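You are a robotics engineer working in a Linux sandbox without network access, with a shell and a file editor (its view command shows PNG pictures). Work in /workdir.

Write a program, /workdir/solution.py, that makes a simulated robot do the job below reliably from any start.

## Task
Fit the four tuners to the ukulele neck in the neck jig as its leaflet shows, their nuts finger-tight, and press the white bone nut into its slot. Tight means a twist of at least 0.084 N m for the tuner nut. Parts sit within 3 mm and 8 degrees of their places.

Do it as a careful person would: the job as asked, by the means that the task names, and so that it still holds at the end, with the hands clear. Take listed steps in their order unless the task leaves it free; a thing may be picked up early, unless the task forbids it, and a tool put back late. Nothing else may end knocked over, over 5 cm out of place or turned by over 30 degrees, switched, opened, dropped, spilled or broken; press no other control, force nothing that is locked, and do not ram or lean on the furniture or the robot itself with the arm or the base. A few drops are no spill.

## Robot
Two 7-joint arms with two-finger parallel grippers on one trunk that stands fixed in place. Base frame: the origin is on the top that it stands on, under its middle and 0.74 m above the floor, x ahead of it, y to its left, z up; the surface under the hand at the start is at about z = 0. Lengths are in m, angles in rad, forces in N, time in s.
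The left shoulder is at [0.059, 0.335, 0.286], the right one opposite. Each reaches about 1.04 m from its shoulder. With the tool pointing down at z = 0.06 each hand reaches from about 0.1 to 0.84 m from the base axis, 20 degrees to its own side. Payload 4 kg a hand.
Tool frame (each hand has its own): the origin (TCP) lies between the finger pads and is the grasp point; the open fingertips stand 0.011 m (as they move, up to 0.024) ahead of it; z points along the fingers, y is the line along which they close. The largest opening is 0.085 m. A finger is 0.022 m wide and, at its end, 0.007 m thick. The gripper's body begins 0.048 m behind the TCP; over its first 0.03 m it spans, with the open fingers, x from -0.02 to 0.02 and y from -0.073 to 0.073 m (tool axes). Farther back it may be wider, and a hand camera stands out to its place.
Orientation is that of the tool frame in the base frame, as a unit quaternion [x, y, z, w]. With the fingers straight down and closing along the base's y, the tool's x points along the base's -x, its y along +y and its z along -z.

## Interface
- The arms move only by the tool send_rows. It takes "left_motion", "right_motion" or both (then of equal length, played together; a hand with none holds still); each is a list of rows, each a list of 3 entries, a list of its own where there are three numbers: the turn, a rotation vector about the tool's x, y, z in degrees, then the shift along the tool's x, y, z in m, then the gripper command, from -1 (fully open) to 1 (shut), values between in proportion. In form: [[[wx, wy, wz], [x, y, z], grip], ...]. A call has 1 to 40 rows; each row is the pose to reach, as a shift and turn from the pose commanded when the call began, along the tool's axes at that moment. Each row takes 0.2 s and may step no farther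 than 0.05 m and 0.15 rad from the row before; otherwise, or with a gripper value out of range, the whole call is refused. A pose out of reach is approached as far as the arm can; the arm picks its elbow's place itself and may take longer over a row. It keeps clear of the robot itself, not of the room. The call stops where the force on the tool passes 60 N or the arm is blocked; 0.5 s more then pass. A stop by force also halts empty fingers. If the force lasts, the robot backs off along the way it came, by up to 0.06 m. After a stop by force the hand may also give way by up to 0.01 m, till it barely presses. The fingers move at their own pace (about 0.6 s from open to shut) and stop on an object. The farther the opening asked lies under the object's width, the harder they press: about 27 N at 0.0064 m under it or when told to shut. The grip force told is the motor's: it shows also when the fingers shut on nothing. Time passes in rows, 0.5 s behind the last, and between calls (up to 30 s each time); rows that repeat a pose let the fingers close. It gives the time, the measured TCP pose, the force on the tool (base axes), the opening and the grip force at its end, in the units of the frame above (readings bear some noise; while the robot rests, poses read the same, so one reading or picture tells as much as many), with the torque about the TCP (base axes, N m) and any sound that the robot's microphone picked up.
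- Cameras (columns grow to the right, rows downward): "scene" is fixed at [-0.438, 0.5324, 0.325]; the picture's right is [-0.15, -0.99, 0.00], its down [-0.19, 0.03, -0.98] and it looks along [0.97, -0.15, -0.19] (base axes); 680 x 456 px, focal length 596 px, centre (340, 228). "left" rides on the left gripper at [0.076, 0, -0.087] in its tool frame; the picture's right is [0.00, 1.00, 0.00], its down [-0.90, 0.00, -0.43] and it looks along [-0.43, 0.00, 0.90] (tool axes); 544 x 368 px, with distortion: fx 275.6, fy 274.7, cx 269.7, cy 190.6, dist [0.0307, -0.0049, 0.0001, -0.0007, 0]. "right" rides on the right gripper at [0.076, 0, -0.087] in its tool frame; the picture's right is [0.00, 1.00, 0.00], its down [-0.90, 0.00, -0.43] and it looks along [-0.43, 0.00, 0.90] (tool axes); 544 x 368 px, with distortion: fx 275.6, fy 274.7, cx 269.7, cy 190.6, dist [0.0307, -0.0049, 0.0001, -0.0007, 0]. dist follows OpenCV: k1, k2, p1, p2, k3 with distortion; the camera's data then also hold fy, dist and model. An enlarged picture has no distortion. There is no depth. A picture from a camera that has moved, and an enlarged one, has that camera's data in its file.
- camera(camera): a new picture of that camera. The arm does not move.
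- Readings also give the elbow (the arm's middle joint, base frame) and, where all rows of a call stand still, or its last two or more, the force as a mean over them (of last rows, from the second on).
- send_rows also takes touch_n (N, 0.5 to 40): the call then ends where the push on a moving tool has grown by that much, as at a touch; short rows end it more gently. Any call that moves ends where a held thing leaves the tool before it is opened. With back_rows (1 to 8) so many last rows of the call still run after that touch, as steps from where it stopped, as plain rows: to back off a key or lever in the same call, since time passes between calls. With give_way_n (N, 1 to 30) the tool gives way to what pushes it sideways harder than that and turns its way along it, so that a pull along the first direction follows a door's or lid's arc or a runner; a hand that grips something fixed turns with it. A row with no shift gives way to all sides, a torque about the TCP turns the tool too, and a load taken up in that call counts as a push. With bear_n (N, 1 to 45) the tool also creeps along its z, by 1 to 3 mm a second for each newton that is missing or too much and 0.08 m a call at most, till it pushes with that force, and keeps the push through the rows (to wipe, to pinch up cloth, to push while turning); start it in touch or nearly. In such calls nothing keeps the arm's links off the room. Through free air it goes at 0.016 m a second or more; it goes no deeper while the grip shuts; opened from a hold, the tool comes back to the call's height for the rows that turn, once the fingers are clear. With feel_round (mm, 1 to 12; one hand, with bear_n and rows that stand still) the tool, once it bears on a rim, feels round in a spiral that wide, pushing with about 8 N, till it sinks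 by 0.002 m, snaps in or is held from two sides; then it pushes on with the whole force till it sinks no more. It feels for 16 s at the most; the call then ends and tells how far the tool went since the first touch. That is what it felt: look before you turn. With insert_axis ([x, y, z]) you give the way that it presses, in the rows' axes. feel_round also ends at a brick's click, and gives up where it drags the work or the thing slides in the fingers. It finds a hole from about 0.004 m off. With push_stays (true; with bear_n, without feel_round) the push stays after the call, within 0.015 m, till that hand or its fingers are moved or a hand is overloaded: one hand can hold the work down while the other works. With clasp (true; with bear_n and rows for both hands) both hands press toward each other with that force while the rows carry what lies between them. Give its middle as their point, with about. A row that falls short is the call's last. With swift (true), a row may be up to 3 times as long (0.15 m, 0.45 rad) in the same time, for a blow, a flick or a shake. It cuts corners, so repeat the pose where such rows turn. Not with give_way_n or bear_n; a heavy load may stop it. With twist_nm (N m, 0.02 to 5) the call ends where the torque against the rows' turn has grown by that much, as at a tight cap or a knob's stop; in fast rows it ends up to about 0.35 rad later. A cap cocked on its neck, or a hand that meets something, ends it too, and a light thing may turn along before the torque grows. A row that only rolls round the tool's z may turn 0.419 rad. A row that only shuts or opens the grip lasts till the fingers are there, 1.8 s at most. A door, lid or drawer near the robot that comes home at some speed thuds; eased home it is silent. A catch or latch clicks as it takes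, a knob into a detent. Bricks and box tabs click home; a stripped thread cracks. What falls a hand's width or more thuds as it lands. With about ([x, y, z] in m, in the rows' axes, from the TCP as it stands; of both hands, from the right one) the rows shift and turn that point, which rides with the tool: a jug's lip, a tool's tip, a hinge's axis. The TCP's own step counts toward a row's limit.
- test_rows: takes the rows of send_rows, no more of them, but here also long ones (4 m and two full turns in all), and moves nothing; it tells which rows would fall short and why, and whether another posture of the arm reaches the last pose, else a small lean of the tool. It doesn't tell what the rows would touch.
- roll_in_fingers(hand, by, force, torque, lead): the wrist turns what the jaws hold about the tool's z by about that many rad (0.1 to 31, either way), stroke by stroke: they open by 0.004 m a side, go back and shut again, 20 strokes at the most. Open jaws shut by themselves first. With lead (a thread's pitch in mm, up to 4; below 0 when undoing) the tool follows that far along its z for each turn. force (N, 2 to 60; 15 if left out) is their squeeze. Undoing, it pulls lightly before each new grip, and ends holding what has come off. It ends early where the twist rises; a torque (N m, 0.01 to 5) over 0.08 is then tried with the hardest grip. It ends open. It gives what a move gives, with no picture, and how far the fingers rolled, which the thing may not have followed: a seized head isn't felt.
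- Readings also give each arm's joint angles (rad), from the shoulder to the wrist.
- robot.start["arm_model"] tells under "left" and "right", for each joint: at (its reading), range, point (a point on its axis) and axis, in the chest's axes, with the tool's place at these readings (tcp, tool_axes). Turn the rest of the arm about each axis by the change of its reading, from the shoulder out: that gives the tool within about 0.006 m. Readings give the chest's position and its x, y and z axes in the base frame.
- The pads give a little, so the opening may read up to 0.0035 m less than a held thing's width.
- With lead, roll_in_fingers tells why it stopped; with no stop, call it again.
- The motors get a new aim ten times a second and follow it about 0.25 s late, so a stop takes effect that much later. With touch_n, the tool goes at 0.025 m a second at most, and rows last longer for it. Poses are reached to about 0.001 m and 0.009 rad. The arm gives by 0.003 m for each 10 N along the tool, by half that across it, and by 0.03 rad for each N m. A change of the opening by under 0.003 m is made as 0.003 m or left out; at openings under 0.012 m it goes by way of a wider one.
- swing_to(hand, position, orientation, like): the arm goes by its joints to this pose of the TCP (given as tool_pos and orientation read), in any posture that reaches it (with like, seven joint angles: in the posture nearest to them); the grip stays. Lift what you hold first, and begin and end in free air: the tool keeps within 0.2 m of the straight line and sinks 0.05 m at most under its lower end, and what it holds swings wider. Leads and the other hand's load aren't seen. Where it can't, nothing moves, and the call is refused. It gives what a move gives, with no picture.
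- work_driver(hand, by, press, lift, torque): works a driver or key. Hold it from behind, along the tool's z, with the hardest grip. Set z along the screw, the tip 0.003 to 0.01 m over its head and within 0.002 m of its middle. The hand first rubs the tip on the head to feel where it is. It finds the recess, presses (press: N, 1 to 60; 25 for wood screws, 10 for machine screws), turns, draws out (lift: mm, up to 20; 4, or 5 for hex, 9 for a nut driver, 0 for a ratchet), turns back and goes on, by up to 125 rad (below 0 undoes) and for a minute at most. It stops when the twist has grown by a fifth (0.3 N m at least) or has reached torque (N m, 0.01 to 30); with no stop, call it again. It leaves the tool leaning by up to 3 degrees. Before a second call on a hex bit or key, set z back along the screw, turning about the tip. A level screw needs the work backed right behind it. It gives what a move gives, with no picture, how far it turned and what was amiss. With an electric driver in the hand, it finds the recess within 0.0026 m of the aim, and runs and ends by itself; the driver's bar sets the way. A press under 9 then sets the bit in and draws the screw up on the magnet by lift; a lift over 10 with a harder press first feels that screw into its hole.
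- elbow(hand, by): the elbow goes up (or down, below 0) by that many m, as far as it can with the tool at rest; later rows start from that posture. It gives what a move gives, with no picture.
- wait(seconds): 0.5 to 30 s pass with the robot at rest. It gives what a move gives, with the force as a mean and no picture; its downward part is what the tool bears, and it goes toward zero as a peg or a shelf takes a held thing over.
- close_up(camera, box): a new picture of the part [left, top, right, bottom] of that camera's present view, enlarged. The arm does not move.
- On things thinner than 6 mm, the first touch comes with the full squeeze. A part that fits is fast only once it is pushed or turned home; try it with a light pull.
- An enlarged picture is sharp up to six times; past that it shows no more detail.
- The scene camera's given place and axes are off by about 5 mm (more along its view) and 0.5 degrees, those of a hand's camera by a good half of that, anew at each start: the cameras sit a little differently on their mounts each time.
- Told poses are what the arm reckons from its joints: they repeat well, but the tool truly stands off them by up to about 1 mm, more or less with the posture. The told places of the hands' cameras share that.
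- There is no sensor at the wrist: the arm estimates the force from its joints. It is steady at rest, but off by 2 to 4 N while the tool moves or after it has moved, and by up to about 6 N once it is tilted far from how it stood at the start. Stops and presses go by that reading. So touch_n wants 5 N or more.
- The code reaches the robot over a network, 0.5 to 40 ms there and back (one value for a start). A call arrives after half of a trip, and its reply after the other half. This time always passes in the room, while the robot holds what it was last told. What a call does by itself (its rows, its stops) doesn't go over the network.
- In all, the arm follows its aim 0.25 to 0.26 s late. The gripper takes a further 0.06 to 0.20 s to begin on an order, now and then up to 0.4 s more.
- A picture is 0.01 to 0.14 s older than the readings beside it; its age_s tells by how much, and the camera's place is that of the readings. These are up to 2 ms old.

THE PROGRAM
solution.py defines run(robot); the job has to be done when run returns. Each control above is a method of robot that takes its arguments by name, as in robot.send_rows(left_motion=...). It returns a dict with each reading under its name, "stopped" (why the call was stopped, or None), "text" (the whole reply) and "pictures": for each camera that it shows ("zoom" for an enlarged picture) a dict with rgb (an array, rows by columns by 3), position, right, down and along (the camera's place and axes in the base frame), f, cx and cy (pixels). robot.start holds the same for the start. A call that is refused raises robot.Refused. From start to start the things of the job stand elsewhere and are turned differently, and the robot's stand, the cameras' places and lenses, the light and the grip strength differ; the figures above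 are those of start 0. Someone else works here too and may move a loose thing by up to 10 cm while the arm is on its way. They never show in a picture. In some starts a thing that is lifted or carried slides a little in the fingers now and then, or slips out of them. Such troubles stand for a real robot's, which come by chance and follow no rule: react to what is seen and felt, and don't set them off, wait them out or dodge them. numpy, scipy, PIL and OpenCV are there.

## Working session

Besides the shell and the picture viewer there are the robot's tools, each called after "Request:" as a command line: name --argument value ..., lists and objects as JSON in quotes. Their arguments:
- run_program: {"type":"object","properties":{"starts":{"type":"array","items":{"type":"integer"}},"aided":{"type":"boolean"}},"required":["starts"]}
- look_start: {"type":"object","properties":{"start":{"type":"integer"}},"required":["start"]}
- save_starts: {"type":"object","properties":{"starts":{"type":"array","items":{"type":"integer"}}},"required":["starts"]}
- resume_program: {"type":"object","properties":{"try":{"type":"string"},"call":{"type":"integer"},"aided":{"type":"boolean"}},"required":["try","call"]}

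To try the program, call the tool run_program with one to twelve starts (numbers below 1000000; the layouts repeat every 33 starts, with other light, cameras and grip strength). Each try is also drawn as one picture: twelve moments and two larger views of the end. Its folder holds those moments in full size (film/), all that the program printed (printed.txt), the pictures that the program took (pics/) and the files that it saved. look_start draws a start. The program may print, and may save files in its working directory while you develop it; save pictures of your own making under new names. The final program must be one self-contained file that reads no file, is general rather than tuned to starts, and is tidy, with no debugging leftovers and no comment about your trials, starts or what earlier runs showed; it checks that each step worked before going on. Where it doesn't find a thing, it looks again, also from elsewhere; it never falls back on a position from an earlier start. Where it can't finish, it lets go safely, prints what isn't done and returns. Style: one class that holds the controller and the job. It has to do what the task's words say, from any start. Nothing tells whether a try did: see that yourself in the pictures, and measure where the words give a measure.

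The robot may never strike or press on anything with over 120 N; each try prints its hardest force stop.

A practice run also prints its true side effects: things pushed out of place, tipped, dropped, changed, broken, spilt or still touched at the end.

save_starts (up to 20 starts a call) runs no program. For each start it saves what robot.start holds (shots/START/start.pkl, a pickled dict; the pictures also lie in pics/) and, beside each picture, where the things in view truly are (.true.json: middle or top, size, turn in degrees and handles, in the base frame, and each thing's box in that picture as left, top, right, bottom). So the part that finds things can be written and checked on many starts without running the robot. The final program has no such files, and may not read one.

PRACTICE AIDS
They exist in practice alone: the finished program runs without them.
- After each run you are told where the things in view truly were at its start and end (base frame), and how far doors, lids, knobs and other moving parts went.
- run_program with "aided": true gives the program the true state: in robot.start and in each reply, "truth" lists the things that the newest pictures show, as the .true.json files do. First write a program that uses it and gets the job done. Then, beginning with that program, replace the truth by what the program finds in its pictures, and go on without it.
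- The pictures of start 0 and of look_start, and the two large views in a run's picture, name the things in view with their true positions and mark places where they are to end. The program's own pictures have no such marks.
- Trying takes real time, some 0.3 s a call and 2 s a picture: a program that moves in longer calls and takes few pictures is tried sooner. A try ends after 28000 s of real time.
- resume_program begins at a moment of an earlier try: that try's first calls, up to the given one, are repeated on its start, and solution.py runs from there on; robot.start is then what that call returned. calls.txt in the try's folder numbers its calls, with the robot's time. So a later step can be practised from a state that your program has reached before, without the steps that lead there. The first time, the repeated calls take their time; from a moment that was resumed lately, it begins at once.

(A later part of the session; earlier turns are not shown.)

```bash
cd /workdir; cat dev/src/b_control.py
```

```text
# ---------------------------------------------------------------- the robot

CARRY = 0.092           # height of the TCP between places
PARKED = 0.47           # height of the TCP of the idle hand
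WRIST = 0.31            # from the TCP back to the middle of the wrist
TOUCH = 7.0             # N
# Where the table is looked over: x and y in the jig's frame (mm), and the camera's turn.
LOOKOUTS = [(50, 0, 0), (-140, 0, 0), (-330, 0, 0), (240, 0, 0), (120, -110, 1), (-70, -110, 1),
            (-260, -110, 1), (-330, 110, 0), (-140, 110, 1), (50, 110, 1)]
# Balls round the camera, the knuckles and the wrist: x, y, z in the tool's frame, and radius.
HAND_SHAPE = np.array([[0.08, 0, -0.1, 0.035], [0, 0.04, -0.06, 0.025], [0, -0.04, -0.06, 0.025],
                       [0, 0, -0.16, 0.045]])
# How the hand may lean to reach a part: about its closing line, and across it.
LEANS = [(lean, cant) for cant in (0, 0.09, -0.09) for lean in (0, 0.06, -0.06, 0.12, -0.12, 0.18, -0.18, 0.25, -0.25)]
LEANING = 0.25          # a washer that is tilted more than this has to be laid flat first


def above(position):
    return np.array([*position[:2], CARRY])


def crowding(points, tips, axes, width):
    """A cost for these points being in the way of open fingers that end at tips."""
    height = points[:, 2] - tips[2]
    x, y = np.abs((points - tips) @ axes[:, :2])[height > -0.001].T
    outside = width / 2 + 0.012 + np.clip(height[height > -0.001] - 0.003, 0, 0.012)
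    room = np.max([x - 0.011, y - outside, width / 2 - y], 0)
    return 2000 * max(0, 0.003 - room.min(initial=1))


class UkuleleFitter:
    """Drives the two arms and does the job, step by step."""

    def __init__(self, robot):
        self.robot, self.now = robot, robot.start
        self.arms = robot.start["arm_model"]
        self.chest = np.array(robot.start["chest position"])
        self.shoulder, self.aim, self.grip, self.told_mount = {}, {}, {}, {}
        for hand in HANDS:
            arm, picture = self.arms[hand], robot.start["pictures"][hand]
            tcp, tool = self.forward(hand, arm["at"])[:2]
            self.shoulder[hand] = self.chest + [*arm["point"][0][:2], 0]
            self.aim[hand], self.grip[hand] = (tcp, tool), -1.0
            self.told_mount[hand] = (tool.T @ (picture["position"] - tcp), tool.T @ camera_axes(picture))
        self.mount = dict(self.told_mount)
        self.active = None      # the hand that is down at work
        self.jig = None         # its pose as first seen
        self.jig_for = {}       # its pose as each calibrated hand reckons it
        self.known = []         # things seen lying about
        self.lookouts = 0       # how many strips of the table were looked over
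        self.rack = None        # the pose of the washers' rack
        self.fitted = []        # the parts that are in place

    # ------------------------------------------------------------ arms

    def pose(self, hand):
        return (np.array(self.now[hand + "_tool_pos"]),
                Rotation.from_quat(self.now[hand + "_orientation"]).as_matrix())

    def width(self, hand):
        return self.now[hand + "_width"]

    def forward(self, hand, joints):
        """The TCP, the tool's axes, and each joint's place and axis."""
        arm = self.arms[hand]
        axes, origin, points, hinges = np.eye(3), self.chest, [], []
        turns = turn(np.array(arm["axis"]) * (np.array(joints) - arm["at"])[:, None])
        for point, hinge, bend in zip(np.array(arm["point"]), arm["axis"], turns):
            points.append(origin + axes @ point)
            hinges.append(axes @ hinge)
            origin, axes = origin + axes @ (point - bend @ point), axes @ bend
        return (origin + axes @ arm["tcp"], axes @ np.array(arm["tool_axes"]).T,
                np.array(points), np.array(hinges))

    def joints_for(self, hand, position, axes):
        """The joint angles that give this pose with the elbow straight up."""
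        out = bearing(position - WRIST * axes[:, 2] - self.shoulder[hand])
        joints = np.array([out * self.arms[hand]["axis"][0][2], 0.6, 0, 1.6, 0, 0.9, 0])
        _, tool, _, hinges = self.forward(hand, joints)
        joints[6] = np.arctan2(np.cross(tool[:, 0], axes[:, 0]) @ hinges[6], tool[:, 0] @ axes[:, 0])
        free = [0, 1, 3, 4, 5, 6]
        for _ in range(30):
            tcp, tool, points, hinges = self.forward(hand, joints)
            miss = np.r_[position - tcp, 0.3 * turn_of(axes @ tool.T)]
            if np.abs(miss).max() < 5e-4:
                break
            jacobian = np.vstack([np.cross(hinges, tcp - points).T, 0.3 * hinges.T])[:, free]
            step = np.linalg.solve(jacobian.T @ jacobian + 1e-4 * np.eye(6), jacobian.T @ miss)
            joints[free] += np.clip(step, -0.4, 0.4)
        joints[6] = wrap(joints[6])
        return joints

    def order(self, hand, control, goal, arguments):
        """Give one order and keep track of the pose that the arm is then told to hold."""
        self.now = getattr(self.robot, control)(**arguments)
        position, axes = self.pose(hand)
        off, twist = position - goal[0], turn_of(axes @ goal[1].T)
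        if self.now["stopped"] or np.linalg.norm(off) > 0.002 or np.linalg.norm(twist) > 0.02:
            self.aim[hand] = (position, axes)
        else:
            self.aim[hand] = (goal[0] + 0.2 * off, turn(0.2 * twist) @ goal[1])
        return not self.now["stopped"]

    def play(self, hand, poses, **options):
        """Go through these poses, one to a row; false if the arm was stopped."""
        for first in range(0, len(poses), 40):
            (start, tool), part = self.aim[hand], poses[first:first + 40]
            rows = [[np.degrees(turn_of(tool.T @ axes)).round(6).tolist(),
                     (tool.T @ (position - start)).round(7).tolist(), self.grip[hand]]
                    for position, axes in part]
            if not self.order(hand, "send_rows", part[-1], {hand + "_motion": rows, **options}):
                return False
        return True

    def move(self, hand, position, axes=None, step=0.035, **options):
        start, tool = self.aim[hand]
        twist = np.zeros(3) if axes is None else turn_of(axes @ tool.T)
        count = int(max(np.linalg.norm(position - start) / step, np.linalg.norm(twist) / 0.12)) + 1
        return self.play(hand, [(start + t * (position - start), turn(t * twist) @ tool)
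                                for t in np.arange(1, count + 1) / count], **options)

    def rise(self, hand, height=CARRY, **options):
        position = self.aim[hand][0]
        if position[2] < height - 0.003:
            self.move(hand, np.array([*position[:2], height]), **options)

    def spread(self, hand, width):
        """Set the opening for the rows to come."""
        self.grip[hand] = float(np.clip(1 - width / 0.0425, -1, 1))

    def fingers(self, hand, width):
        self.spread(hand, width)
        self.play(hand, [self.aim[hand]])

    def joints(self, hand):
        return np.array(self.now[hand + "_joint angles"])

    def swing(self, hand, position, axes):
        """Go by the joints to a pose, with the elbow up; false if the arm didn't get there."""
        try:
            self.order(hand, "swing_to", (position, axes), {
                "hand": hand, "position": position.tolist(),
                "orientation": Rotation.from_matrix(axes).as_quat().tolist(),
                "like": self.joints_for(hand, position, axes).tolist()})
        except self.robot.Refused:
            return False
        return self.is_at(hand, position, axes)

    def routes(self, hand, goal):
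        """Lists of postures to pass on the way to goal, the clearest and shortest first."""
        now, shoulder = self.joints(hand), self.shoulder[hand]
        routes = [[]]
        for reach, height in ((0.34, CARRY + 0.01), (0.22, 0.15), (0.32, 0.36)):
            drawn_in = self.joints_for(hand, np.array([shoulder[0] + reach, shoulder[1], height]), tool_down(1))
            for rolls in ((now[6], now[6]), (goal[6], goal[6]), (now[6], goal[6])):
                routes.append([np.r_[end[0] + end[2] * self.arms[hand]["axis"][0][2], drawn_in[1:6], roll]
                               for end, roll in zip((now, goal), np.clip(rolls, -2.95, 2.95))])
        enough = min(0.025, *(self.clearance(*self.forward(hand, q)[:2]) - 0.005 for q in (now, goal)))

        def cost(route):
            legs = list(zip([now] + route, route + [goal]))
            room = min(self.clearance(*self.forward(hand, a + t * (b - a))[:2])
                       for a, b in legs for t in np.linspace(0, 1, 12))
            return 1000 * max(0, enough - room) + sum(np.abs(b - a).max() + 0.3 for a, b in legs)

        return sorted(routes, key=cost)

    def sweep(self, hand, position, axes):
        self.rise(hand)
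        goal = self.joints_for(hand, position, axes)
        for attempt in range(3):
            route = [self.forward(hand, q)[:2] for q in self.routes(hand, goal)[attempt]]
            if all(self.swing(hand, *pose) for pose in route + [(position, axes)]):
                return True
        return False

    def travel(self, hand, position, axes):
        """Go to a pose in free air, with the other hand out of the way; true if it got there."""
        if self.active != hand:
            self.park(HANDS[hand == "left"])
            self.active = hand
        return self.sweep(hand, position, axes)

    def is_at(self, hand, position, axes):
        tcp, tool = self.pose(hand)
        return np.linalg.norm(tcp - position) < 0.003 and np.linalg.norm(turn_of(tool @ axes.T)) < 0.03

    def park(self, hand):
        """Put a hand high up and to its own side, but short of the walls."""
        shoulder = self.shoulder[hand]
        spots = [np.array([*(shoulder + 0.38 * heading(a))[:2], PARKED])
                 for a in np.radians(np.arange(-45, 61, 15))]
        limit = max(0.3, self.on_jig(shoulder)[0]) + 0.01
        position = max(spots, key=lambda p: gap(p, spot(self.jig, -100, 0, 0))
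                       - 10 * max(0, -0.24 - self.on_jig(p)[1], self.on_jig(p)[0] - limit))
        outward = bearing(position - shoulder)
        axes = min((tool_down(outward + side) for side in (-0.8, 0.8)),
                   key=lambda a: abs(self.joints_for(hand, position, a)[6] - self.joints(hand)[6]))
        if not self.is_at(hand, position, axes):
            self.sweep(hand, position, axes)

    # ------------------------------------------------------------ choice of a posture

    def on_jig(self, point):
        """A point in the jig's frame."""
        return (point - self.jig[:3]) @ attitude(self.jig)

    def clearance(self, position, axes):
        """How far the hand keeps from the mast, the arms' feet, and the leaflets behind the work."""
        points = position + HAND_SHAPE[:, :3] @ axes.T
        leaflets = 0.185 + np.where(points[:, 2] < 0.3, 0.35 * points[:, 2], 0.18)
        mast = np.maximum(gap(points.T, self.chest) - 0.045, points[:, 2] - 0.2)
        room = np.min([mast, self.on_jig(points)[:, 1] + leaflets,
                       *(gap(points.T, foot) - 0.07 for foot in self.shoulder.values())], 0)
        return np.min(room - HAND_SHAPE[:, 3])

    def strain(self, hand, position, axes):
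        """How awkward a pose is for this arm; over 100 if it is out of reach."""
        stretch = np.linalg.norm(position - WRIST * axes[:, 2] - self.shoulder[hand])
        if not 0.252 < stretch < 0.726:
            return 200.0
        roll = abs(self.joints_for(hand, position, axes)[6])
        room = self.clearance(position, axes)
        return (150 * max(0, 0.28 - stretch, stretch - 0.68) + 100 * max(0, 0.03 - room)
                + (200 if roll > 3.0 else 10 * max(0, roll - 2.8)))

    def easiest(self, ways):
        """The way with the least cost; each has a hand, its poses and a cost of its own."""
        best, least = None, 100.0
        for way in sorted(ways, key=lambda w: w.cost):
            cost = way.cost + 3.0 * (way.hand != self.active)
            if cost < least and way.hand == self.active:
                cost += 0.3 * np.abs(self.joints_for(way.hand, *way.poses[0]) - self.joints(way.hand)).max()
            for position, axes in way.poses:
                cost += self.strain(way.hand, position, axes) if cost < least else 0
            if cost < least:
                best, least = way, cost
        return best

    # ------------------------------------------------------------ cameras

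    def snap(self, hand, left, top, right, bottom):
        """An enlarged part of the hand's view, given in shares of the whole."""
        box_px = [float(v) for v in np.array([left, top, right, bottom]) * np.tile(FRAME, 2)]
        picture = self.robot.close_up(camera=hand, box=box_px)["pictures"]["zoom"]
        tcp, tool = self.pose(hand)
        view = SimpleNamespace(rgb=picture["rgb"].astype(np.float32), size=picture["rgb"].shape[1::-1],
                               f=picture["f"], centre=np.array([picture["cx"], picture["cy"]]),
                               tcp=tcp, tool=tool, width=self.width(hand))
        return mounted(view, self.mount[hand])

    def look(self, hand, point, radius):
        """A picture that just takes in this much round a point."""
        tcp, tool = self.pose(hand)
        offset, axes = self.mount[hand]
        ray = ((point - tcp) @ tool - offset) @ axes
        half = np.clip(FOCUS * radius * np.linalg.norm(ray) / ray[2] ** 2 / FRAME[1], 0.5 / 6, 0.5)
        middle = np.clip(0.5 + FOCUS * ray[:2] / ray[2] / FRAME, half, 1 - half)
        return self.snap(hand, *(middle - half), *(middle + half))

    # ------------------------------------------------------------ finding things

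    def find_jig(self):
        """Raise the hands and look about till the jig is seen."""
        for hand in HANDS:
            position, axes = self.aim[hand]
            self.rise(hand, 0.38)
            yaw = bearing(position - self.shoulder[hand])
            yaw += np.copysign(max(0.3, abs(wrap(-yaw))), wrap(-yaw))
            self.swing(hand, self.aim[hand][0], tool_down(yaw))
        best = (0.0, None)
        for lean, side in ((-0.4, 0), (0, 0), (-0.2, 1.2), (-0.2, -1.2)):
            for hand in HANDS:
                position, axes = self.aim[hand]
                leaning = tool_down(bearing(-axes[:, 0]) + side, lean)
                self.swing(hand, position + WRIST * (leaning[:, 2] - axes[:, 2]), leaning)
                view = self.snap(hand, 0, 0, 1, 1)
                self.swing(hand, position, axes)
                found = search(view, JIG, PINE, np.array([0.45, 0.15, 0]), 0.5,
                               np.radians(np.arange(0, 360, 3)), 0.004)
                best = max([best] + found, key=lambda f: f[0])
                if best[0] > 0.58:
                    self.jig = best[1]
                    return
        if best[0] < 0.4:
            raise RuntimeError("the jig was not found")
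        self.jig = best[1]

    def calibrate(self, hand):
        """Turn the hand above the jig's pockets to learn how its camera really sits."""
        middle = above(self.jig)
        outward = bearing(middle - self.shoulder[hand])
        yaws = sorted(outward + np.radians([55, 180, 305]), key=lambda a: abs(
            self.joints_for(hand, middle, tool_down(a))[6] - self.joints(hand)[6]))
        views, seen = [], []
        self.fingers(hand, 0.03)
        for yaw in yaws:
            self.travel(hand, middle, tool_down(yaw))
            views.append(self.look(hand, spot(self.jig, 0, 0, 15), 0.075))
            rough = search(views[-1], JIG, PINE, self.jig, 0.04,
                           self.jig[3] + np.radians(np.arange(-6, 7, 1.5)), 0.001)[0][1]
            seen.append(fit_pose(views[-1:], PLATE, rough, [0.003, 0.003, 0.008, 0.03], PLY, (12, 6, 3, 2))[0])
        self.mount[hand], self.jig_for[hand], share = fit_mount(views, seen, self.told_mount[hand])
        if share < 0.5:
            raise RuntimeError(f"the {hand} camera could not be set on the jig")
        self.jig = self.jig_for[hand]
```

```bash
cd /workdir; cat dev/src/c_fetch.py dev/src/d_job.py
```

```text
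    def note(self, name, pose, score):
        """Remember a loose thing, unless it is one that is in place or is not of this kit."""
        x, y = self.on_jig(pose[:3])[:2]
        if not (-0.47 < x < 0.4 and -0.32 < y < 0.42):
            return
        if any(part.name == name and gap(part.pose, pose) < 0.022 for part in self.fitted):
            return
        for thing in self.known + self.fitted:
            if thing.name == "neck" and name in ("tuner", "bone nut"):
                along, across = (pose[:3] - thing.pose[:3]) @ attitude(thing.pose)[:, :2]
                if 0.06 < along < 0.32 and abs(across) < 0.03:
                    return
        twins = [t for t in self.known if t.name == name and gap(t.pose, pose) < (0.3 if name == "neck" else 0.014)]
        if all(score >= twin.score - 0.05 for twin in twins):
            self.forget(*twins)
            self.known.append(SimpleNamespace(name=name, pose=pose, score=score))

    def forget(self, *things):
        self.known = [thing for thing in self.known if not any(thing is gone for gone in things)]

    def note_all(self, view, centre, radius):
        """Remember every loose part that a picture shows round centre."""
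        centre = centre * [1, 1, 0]
        for name, part in KINDS.items():
            if name == "washer":
                found = [(1.0, pose) for pose in brass_spots(view, centre + 0.012 * UP, radius)]
            else:
                big = name == "neck"
                found = search(view, part.outline, part.material, centre, radius,
                               np.arange(0, part.period - 0.01, np.radians(6 if big else 12)),
                               0.0025 if big else 0.0012, 1 if big else 6)
            for score, pose in found:
                if score > part.score:
                    self.note(name, pose, score)

    def look_further(self):
        """Look over the next strip of the table."""
        x, y, side = LOOKOUTS[self.lookouts % len(LOOKOUTS)]
        self.lookouts += 1
        ways = []
        for hand, turned, lean in itertools.product(HANDS, (0, 1), (0, 0.15, -0.15, 0.3)):
            axes = tool_down(self.jig[3] + np.pi * (side + turned), lean)
            eye = spot(self.jig, x, y, 0) - 0.39 * axes @ turn([0, -0.14, 0])[:, 2]
            ways.append(SimpleNamespace(hand=hand, poses=[(eye - axes @ self.mount[hand][0], axes)],
                                        cost=6 * abs(lean) + 2 * turned * (y != 0)))
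        way = self.easiest(ways)
        if way and self.travel(way.hand, *way.poses[0]):
            for left in (0, 0.47):
                view = self.snap(way.hand, left, 0, left + 0.53, 0.53)
                self.note_all(view, unproject(view, np.array(view.size) / 2, 0), 0.24)

    def candidates(self, name):
        for _ in range(len(LOOKOUTS) + 1):
            things = [thing for thing in self.known if thing.name == name]
            if things:
                return things
            self.look_further()
        raise RuntimeError(f"no {name} was found")

    def pinpoint(self, hand, thing):
        """Measure a thing from the hand above it; false if it isn't there."""
        part = KINDS[thing.name]
        if thing.name == "washer":
            return self.pinpoint_washer(hand, thing)
        big = thing.name == "neck"
        view = self.look(hand, spot(thing.pose, 30 * big, 0, 8), 0.11 if big else 0.055)
        outline = HEAD_NEAR if big else part.outline
        score, pose = search(view, outline, part.material, thing.pose, 0.025,
                             thing.pose[3] + np.arange(0, part.period - 0.01, np.radians(4)),
                             0.0012 if big else 0.0006)[0]
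        if score < part.score:
            return False
        thing.pose, _ = fit_pose([view], outline, pose, [0.001, 0.001, 1e-6, 0.05], part.material, (4, 3, 2))
        return True

    def pinpoint_washer(self, hand, thing):
        position, axes = self.aim[hand]
        views = [self.look(hand, thing.pose[:3], 0.04)]
        spots = brass_spots(views[0], thing.pose[:3], 0.03)
        if not spots:
            return False
        rough = min(spots, key=lambda pose: gap(pose, thing.pose))
        for side in sorted((-0.05, 0.05), key=lambda s: self.strain(hand, position + s * axes[:, 1], axes))[:1]:
            self.move(hand, position + side * axes[:, 1])
            views.append(self.look(hand, rough[:3], 0.04))
            if self.rack is None:
                self.find_rack(self.look(hand, rough[:3], 0.13), rough)
            self.move(hand, position)
        thing.pose, share = fit_washer(views, rough)
        return share > 0.5

    def find_rack(self, view, near):
        score, pose = search(view, RACK, PINE, near[:3] * [1, 1, 0], 0.09, np.radians(np.arange(0, 180, 2)), 0.001)[0]
        if score > 0.6:
            self.rack = fit_pose([view], RACK, pose, [0.002, 0.002, 1e-6, 0.03], PINE)[0]

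    # ------------------------------------------------------------ taking things

    def obstacles(self, thing):
        """Points on the upper edges of all that lies round a thing."""
        outlines = [placed(JIG, self.jig)]
        if self.rack is not None:
            outlines.append(placed(RACK_RIBS, self.rack))
        for other in self.known + self.fitted:
            if other is not thing:
                outlines.append(placed(NECK if other.name == "neck" else KINDS[other.name].outline, other.pose))
        points = np.vstack(outlines)[:, :3]
        return points[gap(points.T, spot(thing.pose, *KINDS[thing.name].hold / MM)) < 0.06]

    def grasps(self, thing, seat):
        """The ways to take a thing and then to bring it to its seat."""
        part, pose = KINDS[thing.name], thing.pose
        points, tilt = self.obstacles(thing), turn_of(attitude(pose) @ turn(-pose[3] * UP))
        hold = pose[:3] + turn(pose[3] * UP) @ part.hold
        turns, slides = part.turns, (0,)
        if thing.name == "washer":
            slides = (0, 0.003, -0.003, 0.006, -0.006)
            hold[2] -= 0.0015 * self.is_raised(pose)
            if np.linalg.norm(tilt) > LEANING:
                turns = bearing(tilt) + np.radians([90, 80, 100, 270, 260, 280])
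        for turned, slide in itertools.product(turns, slides):
            level = tool_down(pose[3] + turned)
            tips = hold + slide * level[:, 0]
            cost = crowding(points, tips, level, part.width) + 150 * abs(slide)
            for lean, cant in LEANS if thing.name != "washer" else LEANS[:3]:
                axes = tool_down(pose[3] + turned, lean)
                raised = tips + UP * (0.011 * abs(lean) + (part.width / 2 + 0.007) * abs(cant))
                grasp = raised - axes[:, 2] * fingertip(part.width)
                held = SimpleNamespace(name=thing.name, offset=(pose[:3] - grasp) @ axes,
                                       axes=axes.T @ turn(pose[3] * UP))
                axes = axes @ turn([cant, 0, 0])
                grasp = raised - axes[:, 2] * fingertip(part.width)
                for hand in HANDS:
                    yaw = bearing(seat[:3] - self.shoulder[hand]) + np.pi if part.period < 2 else None
                    poses = [(grasp, axes), self.tool_for(held, seat, yaw)]
                    yield SimpleNamespace(hand=hand, thing=thing, held=held, grasp=(grasp, axes),
                                          poses=[(above(p), a) for p, a in poses] + poses,
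                                          cost=cost + 40 * abs(lean) + 90 * abs(cant))

    def is_raised(self, pose):
        return 0.009 < pose[2] < 0.02 and self.rack is not None and gap(pose, self.rack) < 0.09

    def tool_for(self, held, seat, yaw=None):
        """The tool's pose that puts the held part at seat; a round part lets the hand face any yaw."""
        axes = attitude(seat) @ held.axes.T
        if yaw is not None:
            axes = turn(UP * (yaw - bearing(-axes[:, 0]))) @ axes
        return seat[:3] - axes @ held.offset, axes

    def holds(self, hand, name):
        return abs(self.width(hand) - KINDS[name].width + 0.001) < 0.003

    def fetch(self, name, seat):
        """Pick up a part that can go to seat; gives the hand and how it holds the part."""
        measured = None
        for _ in range(12):
            things = [measured] if measured else self.candidates(name)
            way = self.easiest([way for thing in things for way in self.grasps(thing, seat)])
            if way is None:
                self.forget(*things)
                measured = None
                continue
            hand, thing, (position, axes) = way.hand, way.thing, way.poses[0]
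            if hand not in self.jig_for:
                self.calibrate(hand)
            tcp, tool = self.aim[hand]
            close = gap(tcp, position) < 0.025 and np.linalg.norm(turn_of(tool @ axes.T)) < 0.3
            if measured and close:
                self.forget(thing)
                if self.grasp(way):
                    return hand, way.held
                measured = None
                self.note_all(self.snap(hand, 0, 0, 1, 1), thing.pose[:3], 0.15)
                continue
            self.fingers(hand, 0.07)
            measured = thing if self.travel(hand, position, axes) and self.pinpoint(hand, thing) else None
            if not measured:
                self.forget(thing)
                self.move(hand, self.aim[hand][0] + 0.06 * UP)
                self.note_all(self.snap(hand, 0, 0, 1, 1), thing.pose[:3], 0.15)
        raise RuntimeError(f"no {name} could be picked up")

    def grasp(self, way):
        hand, name, (position, axes) = way.hand, way.thing.name, way.grasp
        self.spread(hand, KINDS[name].width + (0.016 if name == "neck" else 0.009))
        self.move(hand, above(position) - 0.005 * UP, axes)
        flat = name == "washer" and not self.is_raised(way.thing.pose)
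        self.move(hand, position - 0.002 * UP * flat, step=0.004, touch_n=TOUCH)
        if self.pose(hand)[0][2] < position[2] + 0.002:
            self.fingers(hand, 0)
            if self.holds(hand, name):
                way.held.offset = way.held.offset + (position - self.pose(hand)[0]) @ axes * [1, 0, 1]
                self.rise(hand, step=0.015)
                if self.holds(hand, name):
                    return True
            self.fingers(hand, KINDS[name].width + 0.009)
        self.rise(hand)
        return False

    def measure_held(self, view, held):
        """Correct how the part sits in the fingers by a picture of it; gives the share seen."""
        part = KINDS[held.name]

        grip = held.offset + held.axes @ part.hold

        def pose(values):
            return grip + values[:3] + turn(values[3:]) @ (held.offset - grip), turn(values[3:]) @ held.axes

        def shape(values, v):
            offset, axes = pose(values)
            edges = carried(part.in_hand, v.tcp + v.tool @ offset, v.tool @ axes)
            return silhouette(edges, v.tool @ axes[:, 2], 2 * MM, v) if held.name == "washer" else edges

        values, share = fit([view], shape, np.zeros(6), part.play, part.material, (16, 8, 4, 2))
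        held.offset, held.axes = pose(values)
        log("held", held.name, round(share, 2), values * 1000)
        return share

    # ------------------------------------------------------------ the job

    def seat(self, x, y, z, turned=0.0, hand=None):
        jig = self.jig_for.get(hand, self.jig)
        return np.r_[spot(jig, x, y, z), jig[3] + turned]

    def bear(self, hand, force, rows=4, **options):
        self.play(hand, [self.aim[hand]] * rows, bear_n=force, **options)

    def fit_tuner(self, x, y):
        turned = np.copysign(np.pi / 2, y)
        hand, held = self.fetch("tuner", self.seat(x, y, 12, turned))
        position, axes = self.tool_for(held, self.seat(x, y, 12, turned, hand))
        self.travel(hand, above(position), axes)
        self.move(hand, position + 0.016 * UP, axes, step=0.02)
        view = self.look(hand, spot(self.jig, x, y, 32), 0.048)
        share = self.measure_held(view, held)
        jig, seen = fit_pose([view], PLATE, self.jig_for[hand], [0.001, 0.001, 5e-4, 0.01], PLY)
        seat = np.r_[spot(jig, x, y, 12), jig[3] + turned]
        position, axes = self.tool_for(held, seat)
        log("plate", seen, jig - self.jig_for[hand], "goal", position)
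        self.move(hand, position + 0.007 * UP, axes)
        self.move(hand, position - 0.003 * UP, step=0.002, touch_n=TOUCH)
        log("short", self.pose(hand)[0] - position)
        self.look(hand, spot(self.jig, x, y, 22), 0.03)
        if self.pose(hand)[0][2] > position[2] + 0.0015:
            self.bear(hand, 8, feel_round=2)
            log("felt", self.pose(hand)[0] - position)
            self.look(hand, spot(self.jig, x, y, 22), 0.03)
        self.fingers(hand, 0.028)
        self.rise(hand)
        self.fitted.append(SimpleNamespace(name="tuner", pose=seat))
        self.look(hand, spot(self.jig, x, y, 32), 0.06)

    def fit_neck(self):
        hand, held = self.fetch("neck", self.seat(0, 0, 22))
        position, axes = self.tool_for(held, self.seat(0, 0, 22, 0, hand))
        self.rise(hand, 0.1)
        self.move(hand, np.r_[position[:2], 0.1], axes, step=0.02)
        self.move(hand, position + 0.038 * UP, step=0.01)
        view = self.look(hand, spot(self.jig, 40, 0, 60), 0.04)
        self.measure_held(view, held)
        jig, seen = fit_pose([view], JIG_RIM, self.jig_for[hand], [0.001, 0.001, 5e-4, 0.004], PINE)
        position, axes = self.tool_for(held, jig + [0, 0, 0.022, 0])
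        log("rim", seen, jig - self.jig_for[hand], "goal", position)
        self.move(hand, position + 0.036 * UP, axes)
        self.look(hand, spot(self.jig, 40, 0, 60), 0.04)
        self.move(hand, position + 0.024 * UP, step=0.002, touch_n=5)
        log("short", self.pose(hand)[0] - position)
        self.look(hand, spot(self.jig, 40, 0, 50), 0.04)
        self.move(hand, position - 0.002 * UP, step=0.002, touch_n=5)
        log("short", self.pose(hand)[0] - position)
        self.look(hand, spot(self.jig, 40, 0, 34), 0.04)
        self.fingers(hand, 0.05)
        self.rise(hand)
        self.look(hand, spot(self.jig, 40, 0, 34), 0.05)
        self.fitted.append(SimpleNamespace(name="neck", pose=jig + [0, 0, 0.022, 0]))

    def find_post(self, view, guess):
        def shape(values, v):
            edges = placed(POST_TOP, np.r_[values, guess[2] , 0])
            return edges[np.sum(np.cross(edges[:, 3:], UP) * (v.eye - edges[:, :3]), 1) < 0.02]

        keep = placed(POST_TOP, guess)
        keep = np.sum(np.cross(keep[:, 3:], UP) * (view.eye - keep[:, :3]), 1) < 0.02
        pose, share = fit_pose([view], POST_TOP[keep], guess, [0.001, 0.001, 1e-6, 1e-6], PALE, (16, 8, 4, 2))
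        log("post", share, (pose - guess) * 1000)
        return pose

    def over_post(self, name, x, y, z):
        hand, held = self.fetch(name, self.seat(x, y, z))
        seat = self.seat(x, y, z, 0, hand)
        outward = bearing(seat[:3] - self.shoulder[hand])
        ways = [SimpleNamespace(hand=hand, yaw=outward + a, cost=abs(a - np.pi) * (name == "nut"), poses=[self.tool_for(held, seat, outward + a)]) for a in np.radians(np.arange(45, 316, 15))]
        way = self.easiest(ways)
        position, axes = way.poses[0]
        self.travel(hand, above(position), axes)
        self.move(hand, position + (0.08 - z * MM) * UP)
        view = self.look(hand, spot(self.jig, x, y, 68), 0.022)
        self.measure_held(view, held)
        post = self.find_post(view, self.seat(x, y, 12, 0, hand))
        seat[:2] = post[:2]
        return hand, held, seat, self.tool_for(held, seat, way.yaw)

    def fit_washer(self, x, y):
        hand, held, seat, (position, axes) = self.over_post("washer", x, y, 34)
        self.move(hand, position + 0.024 * UP, axes, step=0.01)
        self.look(hand, spot(self.jig, x, y, 54), 0.022)
        self.move(hand, position + 0.012 * UP, step=0.002, touch_n=5)
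        log("short", self.pose(hand)[0] - position)
        self.look(hand, spot(self.jig, x, y, 46), 0.022)
        self.move(hand, position + 0.002 * UP, step=0.001, touch_n=5)
        log("short", self.pose(hand)[0] - position)
        self.look(hand, spot(self.jig, x, y, 42), 0.022)
        self.fingers(hand, 0.024)
        self.rise(hand)
        self.look(hand, spot(self.jig, x, y, 42), 0.022)
        self.fitted.append(SimpleNamespace(name="washer", pose=seat))

    def fit_nut(self, x, y):
        hand, held, seat, (position, axes) = self.over_post("nut", x, y, 36)
        self.move(hand, position + 0.022 * UP, axes, step=0.01)
        self.move(hand, position + 0.010 * UP, step=0.002, touch_n=5)
        log("short", self.pose(hand)[0] - position)
        self.look(hand, spot(self.jig, x, y, 46), 0.022)
        self.move(hand, position - 0.001 * UP, step=0.001, touch_n=5)
        log("short", self.pose(hand)[0] - position)
        self.look(hand, spot(self.jig, x, y, 42), 0.022)
        for _ in range(3):
            self.order(hand, "roll_in_fingers", self.aim[hand], dict(hand=hand, by=12, force=20, torque=0.12, lead=1.25))
            log("rolled", self.pose(hand)[0] - position, self.now["text"][-500:])
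            self.look(hand, spot(self.jig, x, y, 42), 0.022)
        self.rise(hand)
        self.look(hand, spot(self.jig, x, y, 42), 0.022)
        self.fitted.append(SimpleNamespace(name="nut", pose=seat))

    def fit_bone(self):
        hand, held = self.fetch("bone nut", self.seat(73, 0, 38))
        position, axes = self.tool_for(held, self.seat(73, 0, 38, 0, hand))
        self.travel(hand, above(position), axes)
        self.move(hand, position + 0.014 * UP, axes, step=0.02)
        view = self.look(hand, spot(self.jig, 73, 0, 48), 0.036)
        self.measure_held(view, held)
        position, axes = self.tool_for(held, self.seat(73, 0, 38, 0, hand))
        self.move(hand, position + 0.008 * UP, axes)
        self.move(hand, position - 0.003 * UP, step=0.002, touch_n=TOUCH)
        log("short", self.pose(hand)[0] - position)
        self.look(hand, spot(self.jig, 73, 0, 42), 0.03)
        self.bear(hand, 20, 8)
        log("borne", self.pose(hand)[0] - position)
        self.look(hand, spot(self.jig, 73, 0, 42), 0.03)
        self.fingers(hand, 0.016)
        self.rise(hand)
        self.look(hand, spot(self.jig, 73, 0, 42), 0.036)
```

```bash
cd /workdir; cat dev/devwrap.py dev/m2.py dev/m3.py dev/build.py dev/util.py
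```

```text
# ======================= development wrapper (never in the final file)
import pickle, time, base64, traceback, json
np.set_printoptions(suppress=True, linewidth=200, precision=4)
LOG = open('log.txt', 'w')
def log(*a):
    print(*a, file=LOG); LOG.flush()
class Spy:
    def __init__(s, robot):
        s._r = robot; s.start = robot.start; s.Refused = robot.Refused; s.n = CALL0
    def __getattr__(s, name):
        f = getattr(s._r, name)
        def g(**k):
            s.n += 1
            try: o = f(**k)
            except Exception as e:
                log('#%d %s REFUSED %s' % (s.n, name, e)); raise
            if 'truth' in o and name in ('close_up', 'camera'): s.truth = o['truth']
            if name == 'close_up':
                if not hasattr(Spy, 'said'): Spy.said = log('close_up keys', list(o))
                return o
            h = k.get('hand') or ('left' if 'left_motion' in k else 'right')
            if name == 'wait': h = getattr(s, 'h', 'left')
            s.h = h
            extra = {a: b for a, b in k.items() if a not in ('hand', 'left_motion', 'right_motion', 'position', 'orientation', 'like')}
            if h + '_tool_pos' in o:
                known = ('time', 'left_', 'right_', 'chest', 'truth')
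                rest = ' / '.join(l for l in o['text'].split('\n') if l.strip() and not l.startswith(known) and 'joints allow' not in l)
                log('#%d t%.1f %s %s n%d %s p%s F%s T%s w%.4f f%.0f q%s %s' % (s.n, o['time'], name[:5], h[0], len(k.get(h + '_motion', [])), extra or '', o[h + '_tool_pos'], o[h + '_contact_force'], o[h + '_wrist_torque'] if extra else '', o[h + '_width'], o[h + '_finger_force'], np.round(o[h + '_joint angles'], 2).tolist(), rest[:400]))
            else: log('#%d %s %s' % (s.n, name, o['text'][:600]))
            return o
        return g
class Dev(UkuleleFitter):
    def snap(s, hand, *box):
        v = UkuleleFitter.snap(s, hand, *box)
        names = [f.name for f in traceback.extract_stack() if f.name not in ('snap', 'look', '<lambda>', '<listcomp>')]
        name = 'v%04d_%s' % (s.robot.n, names[-1])
        d = dict(v.__dict__); d['rgb'] = cv2.imencode('.png', v.rgb.astype(np.uint8)[:, :, ::-1])[1]; d['hand'] = hand
        d['truth'] = self_truth = s.robot.__dict__.get('truth')
        for t in self_truth or []:
            c = np.array(t.get('centre', t.get('middle', [9, 9, 9])))
            if gap(c, v.tcp) < (0.06 if 'neck' in t['name'] else 0.022): log('   truth', {k: b for k, b in t.items() if k not in ('box', 'size', 'handles', 'boxes')}, 'rel tcp', (c - v.tcp) @ v.tool * 1000)
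        pickle.dump(d, open(name + '.pkl', 'wb')); log('#%d picture %s' % (s.robot.n, name))
        return v
    def pinpoint(s, hand, thing):
        before = thing.pose.copy(); ok = UkuleleFitter.pinpoint(s, hand, thing); log('pinpoint', thing.name, ok, before, thing.pose); return ok
    def look_further(s):
        UkuleleFitter.look_further(s); log('known', [(t.name, round(t.score, 2), np.round(t.pose[:2], 3).tolist()) for t in s.known])
    def grasp(s, way):
        log('grasp', way.hand, way.thing.name, 'cost %.1f' % way.cost, way.grasp[0], 'z axis', way.grasp[1][:, 2]); ok = UkuleleFitter.grasp(s, way); log('grasped', ok); return ok
    def save(s, tag):
        d = {k: v for k, v in s.__dict__.items() if k != 'robot'}
        d['now'] = {k: v for k, v in d['now'].items() if k not in ('pictures', 'truth')}
        pickle.dump(d, open('state%04d.pkl' % s.robot.n, 'wb')); log('== state', s.robot.n, tag)
def make(robot):
    spy = Spy(robot)
    if STATE:
        d = Dev.__new__(Dev); d.__dict__.update(pickle.loads(base64.b64decode(STATE))); d.robot = spy
        return d
    return Dev(spy)
def run(robot):
    d = make(robot)
    d.find_jig(); d.calibrate('left'); log('jig', d.jig)
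    for _ in range(3): d.look_further()
    d.save('surveyed')
    for x, y in POSTS:
        d.fit_tuner(x, y); d.save('tuner')
    d.fit_neck(); d.save('neck')
    d.fit_washer(*POSTS[0]); d.save('washer')
    d.fit_nut(*POSTS[0]); d.save('nut')
    d.fit_bone(); d.save('bone')
def run(robot):
    d = make(robot)
    for x, y in POSTS[:2]:
        d.fit_tuner(x, y)
"""build.py final | build.py dev MAIN.py [state.pkl]"""
import sys,glob,base64,re,json
sys.path.insert(0,'/workdir/dev')
src=''.join(open(f).read() for f in sorted(glob.glob('/workdir/dev/src/*.py')))
open('/workdir/dev/sol.py','w').write(src)
if sys.argv[1]=='lib': sys.exit()
if sys.argv[1]=='dev':
    state,call0='',0
    if len(sys.argv)>3:
        state=base64.b64encode(open(sys.argv[3],'rb').read()).decode(); call0=int(re.search(r'state(\d+)',sys.argv[3]).group(1))
    main=open(sys.argv[2]).read()
    src+='\nSTATE=%r\nCALL0=%d\n'%(state,call0)+open('/workdir/dev/devwrap.py').read()
    if 'TRUTH' in main:
        from truth import truth
        import pickle
        T={}
        for s in range(33):
            st=pickle.load(open(f'/workdir/shots/{s}/start.pkl','rb'))
            T[s]=(st['left_tool_pos']+st['right_tool_pos'],[(t['name'],t['centre'],t['yaw'],t['tilt']) for t in truth(s)])
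        src+='\nTRUTH=%r\n'%T
    src+=main
open('/workdir/solution.py','w').write(src)
import sys,pickle,glob,os,time,re
sys.path.insert(0,'/workdir/dev')
os.system('python3 /workdir/dev/build.py lib')
from sol import *
from truth import truth
np.set_printoptions(suppress=True,linewidth=200,precision=4)
def load(f):
    d=pickle.load(open(f,'rb')); d['rgb']=cv2.imdecode(d['rgb'],1)[:,:,::-1].astype(np.float32); d['name']=f.split('runs/')[-1][:-4]
    return SimpleNamespace(**d)
def state(f):
    u=UkuleleFitter.__new__(UkuleleFitter); u.__dict__.update(pickle.load(open(f,'rb'))); return u
def fresh(s):
    return UkuleleFitter(SimpleNamespace(start=pickle.load(open(f'/workdir/shots/{s}/start.pkl','rb'))))
def show(v,outs=(),k=1.0,text=None,mask=False,gain=1.0):
    im=cv2.resize(np.clip(v.rgb*gain,0,255).astype(np.uint8)[:,:,::-1],None,fx=k,fy=k,interpolation=cv2.INTER_CUBIC if k>=1 else cv2.INTER_AREA)
    if mask:
        u,w=np.meshgrid(np.arange(4,v.size[0]-4,5),np.arange(4,v.size[1]-4,5)); px=np.stack([u,w],-1)
        for p in px[~visible(v,unproject(v,px,0.))]: cv2.circle(im,(int(p[0]*k),int(p[1]*k)),0,(0,0,255),-1)
    for n,E in enumerate(outs):
        for p in project(v,E[:,:3]):
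            if np.all(np.abs(p)<1e4): cv2.circle(im,tuple(np.round((p+0.5)*k-0.5).astype(int).tolist()),0 if k<1.3 else 1,[(0,255,0),(255,255,0),(255,0,255),(0,0,255)][n%4],-1)
    cv2.putText(im,text if text is not None else getattr(v,'name',''),(3,13),0,0.42,(0,255,255),1)
    return im
def sheet(ims,cols,out='/workdir/dev/m.png'):
    h=max(i.shape[0] for i in ims); w=max(i.shape[1] for i in ims); rows=(len(ims)+cols-1)//cols
    W=np.zeros((rows*h,cols*w,3),np.uint8)
    for k,i in enumerate(ims): W[k//cols*h:k//cols*h+i.shape[0],k%cols*w:k%cols*w+i.shape[1]]=i
    cv2.imwrite(out,W)
if __name__=='__main__':
    sheet([show(load(f),k=float(sys.argv[2])) for f in sys.argv[3:]],int(sys.argv[1]))
```

```bash
cd /workdir; grep -n "" runs/012_start1/log.txt | sed -n '1,400p' | grep -v "picture" | awk -F: '$1>150' | cut -c1-330 | grep -v "truth" | tail -90
```

```text
224:#138 t236.3 send_ l n10 {'touch_n': 5} p[0.3398, -0.035, 0.0602] F[-0.6, -1.8, 5.0] T[0.52, -0.05, 0.06] w0.0160 f22 q[0.93, 0.67, 0.02, 1.79, -0.03, 0.68, 1.86] 
225:short [ 0.0003 -0.      0.0035]
229:#140 t237.7 send_ l n1  p[0.3396, -0.0349, 0.0602] F[0.1, -2.9, 0.5] T w0.0240 f0 q[0.93, 0.67, 0.02, 1.79, -0.03, 0.68, 1.86] 
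230:#141 t238.6 send_ l n1  p[0.3396, -0.0351, 0.0915] F[2.6, -1.9, -0.8] T w0.0240 f0 q[0.92, 0.62, 0.02, 1.77, -0.02, 0.76, 1.85] 
234:== state 142 washer
235:#143 t240.0 send_ l n1  p[0.3395, -0.035, 0.0912] F[2.6, -1.9, -0.9] T w0.0704 f0 q[0.92, 0.62, 0.02, 1.77, -0.02, 0.76, 1.85] 
236:#144 t241.4 swing l n0  p[0.2809, -0.1469, 0.0917] F[-0.1, -0.7, -0.8] T w0.0704 f0 q[1.11, 0.73, -0.04, 1.52, 0.04, 0.89, 1.76] 
239:pinpoint nut True [ 0.2811 -0.1473  0.      0.2094] [ 0.2809 -0.1475  0.      0.27  ]
240:grasp left nut cost 0.0 [ 0.2809 -0.1475  0.0252] z axis [ 0.  0. -1.]
241:#146 t242.7 send_ l n1  p[0.281, -0.1476, 0.0871] F[1.0, 1.0, 1.1] T w0.0224 f0 q[1.12, 0.74, -0.03, 1.51, 0.03, 0.89, 1.72] 
242:#147 t246.4 send_ l n16 {'touch_n': 7.0} p[0.2805, -0.148, 0.0247] F[-3.5, -0.9, -0.2] T[0.31, -0.42, 0.07] w0.0224 f0 q[1.12, 0.84, -0.02, 1.55, 0.02, 0.75, 1.72] 
243:#148 t247.5 send_ l n1  p[0.2807, -0.1481, 0.0257] F[-3.4, -0.8, -0.3] T w0.0131 f23 q[1.13, 0.84, -0.02, 1.55, 0.02, 0.75, 1.72] 
244:#149 t249.0 send_ l n5  p[0.2811, -0.1476, 0.0924] F[-1.9, -0.1, -1.0] T w0.0131 f23 q[1.11, 0.74, -0.04, 1.51, 0.03, 0.9, 1.71] 
245:grasped True
246:#150 t254.8 swing l n0  p[0.3409, -0.0342, 0.0921] F[-0.3, -0.7, 0.4] T w0.0131 f22 q[0.91, 0.62, -0.0, 1.76, 0.0, 0.76, 0.0] 
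247:#151 t255.5 send_ l n1  p[0.3402, -0.0348, 0.106] F[-0.4, 0.0, -1.2] T w0.0131 f23 q[0.91, 0.59, -0.0, 1.75, 0.0, 0.8, -0.0] 
252:held nut 0.57 [-0.2921  0.0039  0.     -0.      0.     -0.    ]
253:post 0.9090909090909091 [-0.1445 -1.6183 -0.      0.    ]
254:#153 t256.6 send_ l n3  p[0.3409, -0.0362, 0.0836] F[-1.9, 0.4, -0.4] T w0.0131 f23 q[0.91, 0.64, -0.0, 1.76, 0.0, 0.74, -0.0] 
255:#154 t259.1 send_ l n6 {'touch_n': 5} p[0.3407, -0.0359, 0.0717] F[-0.4, 2.8, -2.8] T[0.18, 0.08, 0.17] w0.0131 f23 q[0.92, 0.66, -0.0, 1.77, 0.0, 0.72, -0.01] 
256:short [0.     0.0003 0.01  ]
261:#156 t260.7 send_ l n11 {'touch_n': 5} p[0.3412, -0.0359, 0.0705] F[-0.7, 1.3, -0.7] T[0.13, 0.0, 0.16] w0.0131 f23 q[0.91, 0.66, -0.0, 1.77, 0.0, 0.71, -0.0] stopped in row 5 (left hand): the force on the tool changed by as much as was asked; the commanded pose now lies on the row's line, as far along as the tool got
262:short [0.0005 0.0003 0.0088]
267:#158 t308.4 roll_ l n0 {'by': 12, 'force': 20, 'torque': 0.12, 'lead': 1.25} p[0.3397, -0.0338, 0.0674] F[-1.4, -0.6, -1.2] T[0.0, -0.26, 0.1] w0.0211 f0 q[0.4, 0.83, -0.81, 1.77, 0.76, 0.87, 1.93] fingers rolled: 12.008 / strokes: 5
268:rolled [-0.001   0.0024  0.0057] 5719]
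269:right_tool_pos: [0.3284, -0.5989, 0.4695]
270:right_orientation: [0.712, 0.702, -0.002, 0.001]
271:right_contact_force: [1.9, 1.7, 0.3]
272:right_mean force: [1.69, 1.67, 0.29]
273:right_wrist_torque: [-0.45, 0.31, 0.01]
274:right_width: 0.0851
275:right_finger_force: 0.1
276:right_joint angles: [-0.768, 0.18, 0.026, 1.136, -0.002, 1.826, 2.349]
277:right_elbow: [0.1109, -0.3859, 0.7]
278:chest position: [0.0001, -0.0001, 0.286]
279:chest axes: [[1.0, 0.0, 0.0], [0.0, 1.0, 0.0], [0.0, 0.0, 1.0]]
280:fingers rolled: 12.008
281:strokes: 5
286:#160 t364.9 roll_ l n0 {'by': 12, 'force': 20, 'torque': 0.12, 'lead': 1.25} p[0.341, -0.034, 0.0654] F[-1.7, -0.4, -1.2] T[0.19, -0.15, 0.13] w0.0211 f0 q[0.47, 0.79, -0.69, 1.77, 0.66, 0.82, 1.45] fingers rolled: 12.008 / strokes: 5
287:rolled [0.0003 0.0022 0.0037] .5852]
288:right_tool_pos: [0.3284, -0.5989, 0.4695]
289:right_orientation: [0.712, 0.702, -0.002, 0.001]
290:right_contact_force: [1.5, 1.4, 0.1]
291:right_mean force: [1.68, 1.52, 0.24]
292:right_wrist_torque: [-0.41, 0.26, 0.0]
293:right_width: 0.0851
294:right_finger_force: 0.1
295:right_joint angles: [-0.766, 0.18, 0.026, 1.136, -0.002, 1.826, 2.349]
296:right_elbow: [0.1109, -0.3859, 0.7]
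297:chest position: [0.0001, -0.0001, 0.286]
298:chest axes: [[1.0, 0.0, 0.0], [0.0, 1.0, 0.0], [0.0, 0.0, 1.0]]
299:fingers rolled: 12.008
300:strokes: 5
305:#162 t421.0 roll_ l n0 {'by': 12, 'force': 20, 'torque': 0.12, 'lead': 1.25} p[0.3413, -0.0329, 0.0635] F[-1.0, 0.0, -0.9] T[-0.04, -0.05, 0.12] w0.0211 f0 q[0.54, 0.75, -0.56, 1.79, 0.53, 0.75, 1.0] fingers rolled: 12.008 / strokes: 6
306:rolled [0.0006 0.0033 0.0018] .597]
307:right_tool_pos: [0.3284, -0.5989, 0.4695]
308:right_orientation: [0.712, 0.702, -0.002, 0.001]
309:right_contact_force: [1.5, 1.4, 0.2]
310:right_mean force: [1.46, 1.59, 0.13]
311:right_wrist_torque: [-0.43, 0.25, 0.02]
312:right_width: 0.0851
313:right_finger_force: 0.0
314:right_joint angles: [-0.766, 0.18, 0.026, 1.136, -0.002, 1.826, 2.349]
315:right_elbow: [0.1109, -0.3859, 0.7]
316:chest position: [0.0001, -0.0001, 0.286]
317:chest axes: [[1.0, 0.0, 0.0], [0.0, 1.0, 0.0], [0.0, 0.0, 1.0]]
318:fingers rolled: 12.008
319:strokes: 6
324:#164 t422.2 send_ l n1  p[0.3409, -0.0331, 0.0918] F[-0.6, 0.7, -0.6] T w0.0000 f17 q[0.51, 0.7, -0.6, 1.76, 0.49, 0.82, 1.02] 
329:== state 165 nut
330:#166 t423.6 send_ l n1  p[0.3408, -0.033, 0.0916] F[-0.6, 0.8, -0.6] T w0.0701 f0 q[0.51, 0.7, -0.6, 1.76, 0.49, 0.82, 1.02] 
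331:#167 t425.8 swing l n0  p[0.3791, -0.0987, 0.0923] F[-0.7, 0.2, -1.8] T w0.0701 f0 q[0.92, 0.75, -0.02, 1.48, 0.02, 0.92, 1.25] 
334:pinpoint bone nut True [ 0.379  -0.0981  0.      2.5133] [ 0.3789 -0.0986 -0.      5.5539]
335:grasp left bone nut cost 4.6 [ 0.3789 -0.0986  0.0291] z axis [ 0.  0. -1.]
336:#169 t427.1 send_ l n1  p[0.3786, -0.0986, 0.0872] F[-0.3, -1.6, 0.9] T w0.0147 f0 q[0.9, 0.76, -0.05, 1.49, 0.04, 0.9, 1.34] 
337:#170 t430.6 send_ l n15 {'touch_n': 7.0} p[0.3788, -0.0986, 0.0289] F[-0.8, -1.7, 0.5] T[0.33, -0.1, 0.18] w0.0147 f0 q[0.9, 0.85, -0.05, 1.52, 0.06, 0.77, 1.33] 
338:#171 t431.5 send_ l n1  p[0.3787, -0.0986, 0.0288] F[-0.8, -1.6, 0.5] T w0.0061 f22 q[0.9, 0.85, -0.05, 1.52, 0.06, 0.77, 1.33] 
339:#172 t433.1 send_ l n5  p[0.3787, -0.0985, 0.0924] F[0.4, -0.8, -2.3] T w0.0061 f22 q[0.89, 0.75, -0.07, 1.48, 0.06, 0.91, 1.33] 
340:grasped True
341:#173 t439.9 swing l n0  p[0.3205, 0.0625, 0.092] F[0.6, -0.1, -0.8] T w0.0061 f22 q[0.8, 0.48, 0.0, 2.06, -0.0, 0.61, -0.79] 
342:#174 t440.6 send_ l n1  p[0.32, 0.0628, 0.0803] F[0.4, 0.7, -0.8] T w0.0061 f22 q[0.8, 0.5, 0.0, 2.07, -0.0, 0.57, -0.79] 
346:held bone nut 0.55 [ 0.3553  0.     -0.      0.      0.      0.    ]
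347:#176 t441.4 send_ l n1  p[0.3192, 0.0629, 0.0751] F[0.1, 0.2, -0.8] T w0.0061 f22 q[0.8, 0.51, 0.0, 2.08, -0.0, 0.55, -0.8] 
348:#177 t443.2 send_ l n6 {'touch_n': 7.0} p[0.3205, 0.0623, 0.0699] F[-0.2, -0.2, -1.9] T[-0.07, 0.01, -0.05] w0.0061 f22 q[0.8, 0.53, 0.0, 2.08, -0.0, 0.54, -0.79] stopped in row 6 (left hand): the force on the tool changed by as much as was asked; the commanded pose now lies on the row's line, as far along as the tool got
349:short [ 0.0005 -0.0005  0.0031]
353:#179 t445.4 send_ l n8 {'bear_n': 20} p[0.3202, 0.0622, 0.069] F[-3.3, 0.9, 18.6] T[0.2, 0.22, 0.07] w0.0061 f22 q[0.8, 0.53, 0.01, 2.08, -0.0, 0.53, -0.8] 
354:borne [ 0.0002 -0.0006  0.0022]
358:#181 t447.3 send_ l n1  p[0.3202, 0.0623, 0.0699] F[0.2, -0.6, -2.3] T w0.0160 f0 q[0.8, 0.53, 0.0, 2.08, -0.01, 0.54, -0.79] 
359:#182 t448.0 send_ l n1  p[0.3199, 0.0631, 0.0816] F[0.5, -0.6, -1.6] T w0.0160 f0 q[0.8, 0.5, 0.0, 2.07, -0.0, 0.57, -0.79] 
363:== state 183 bone
```

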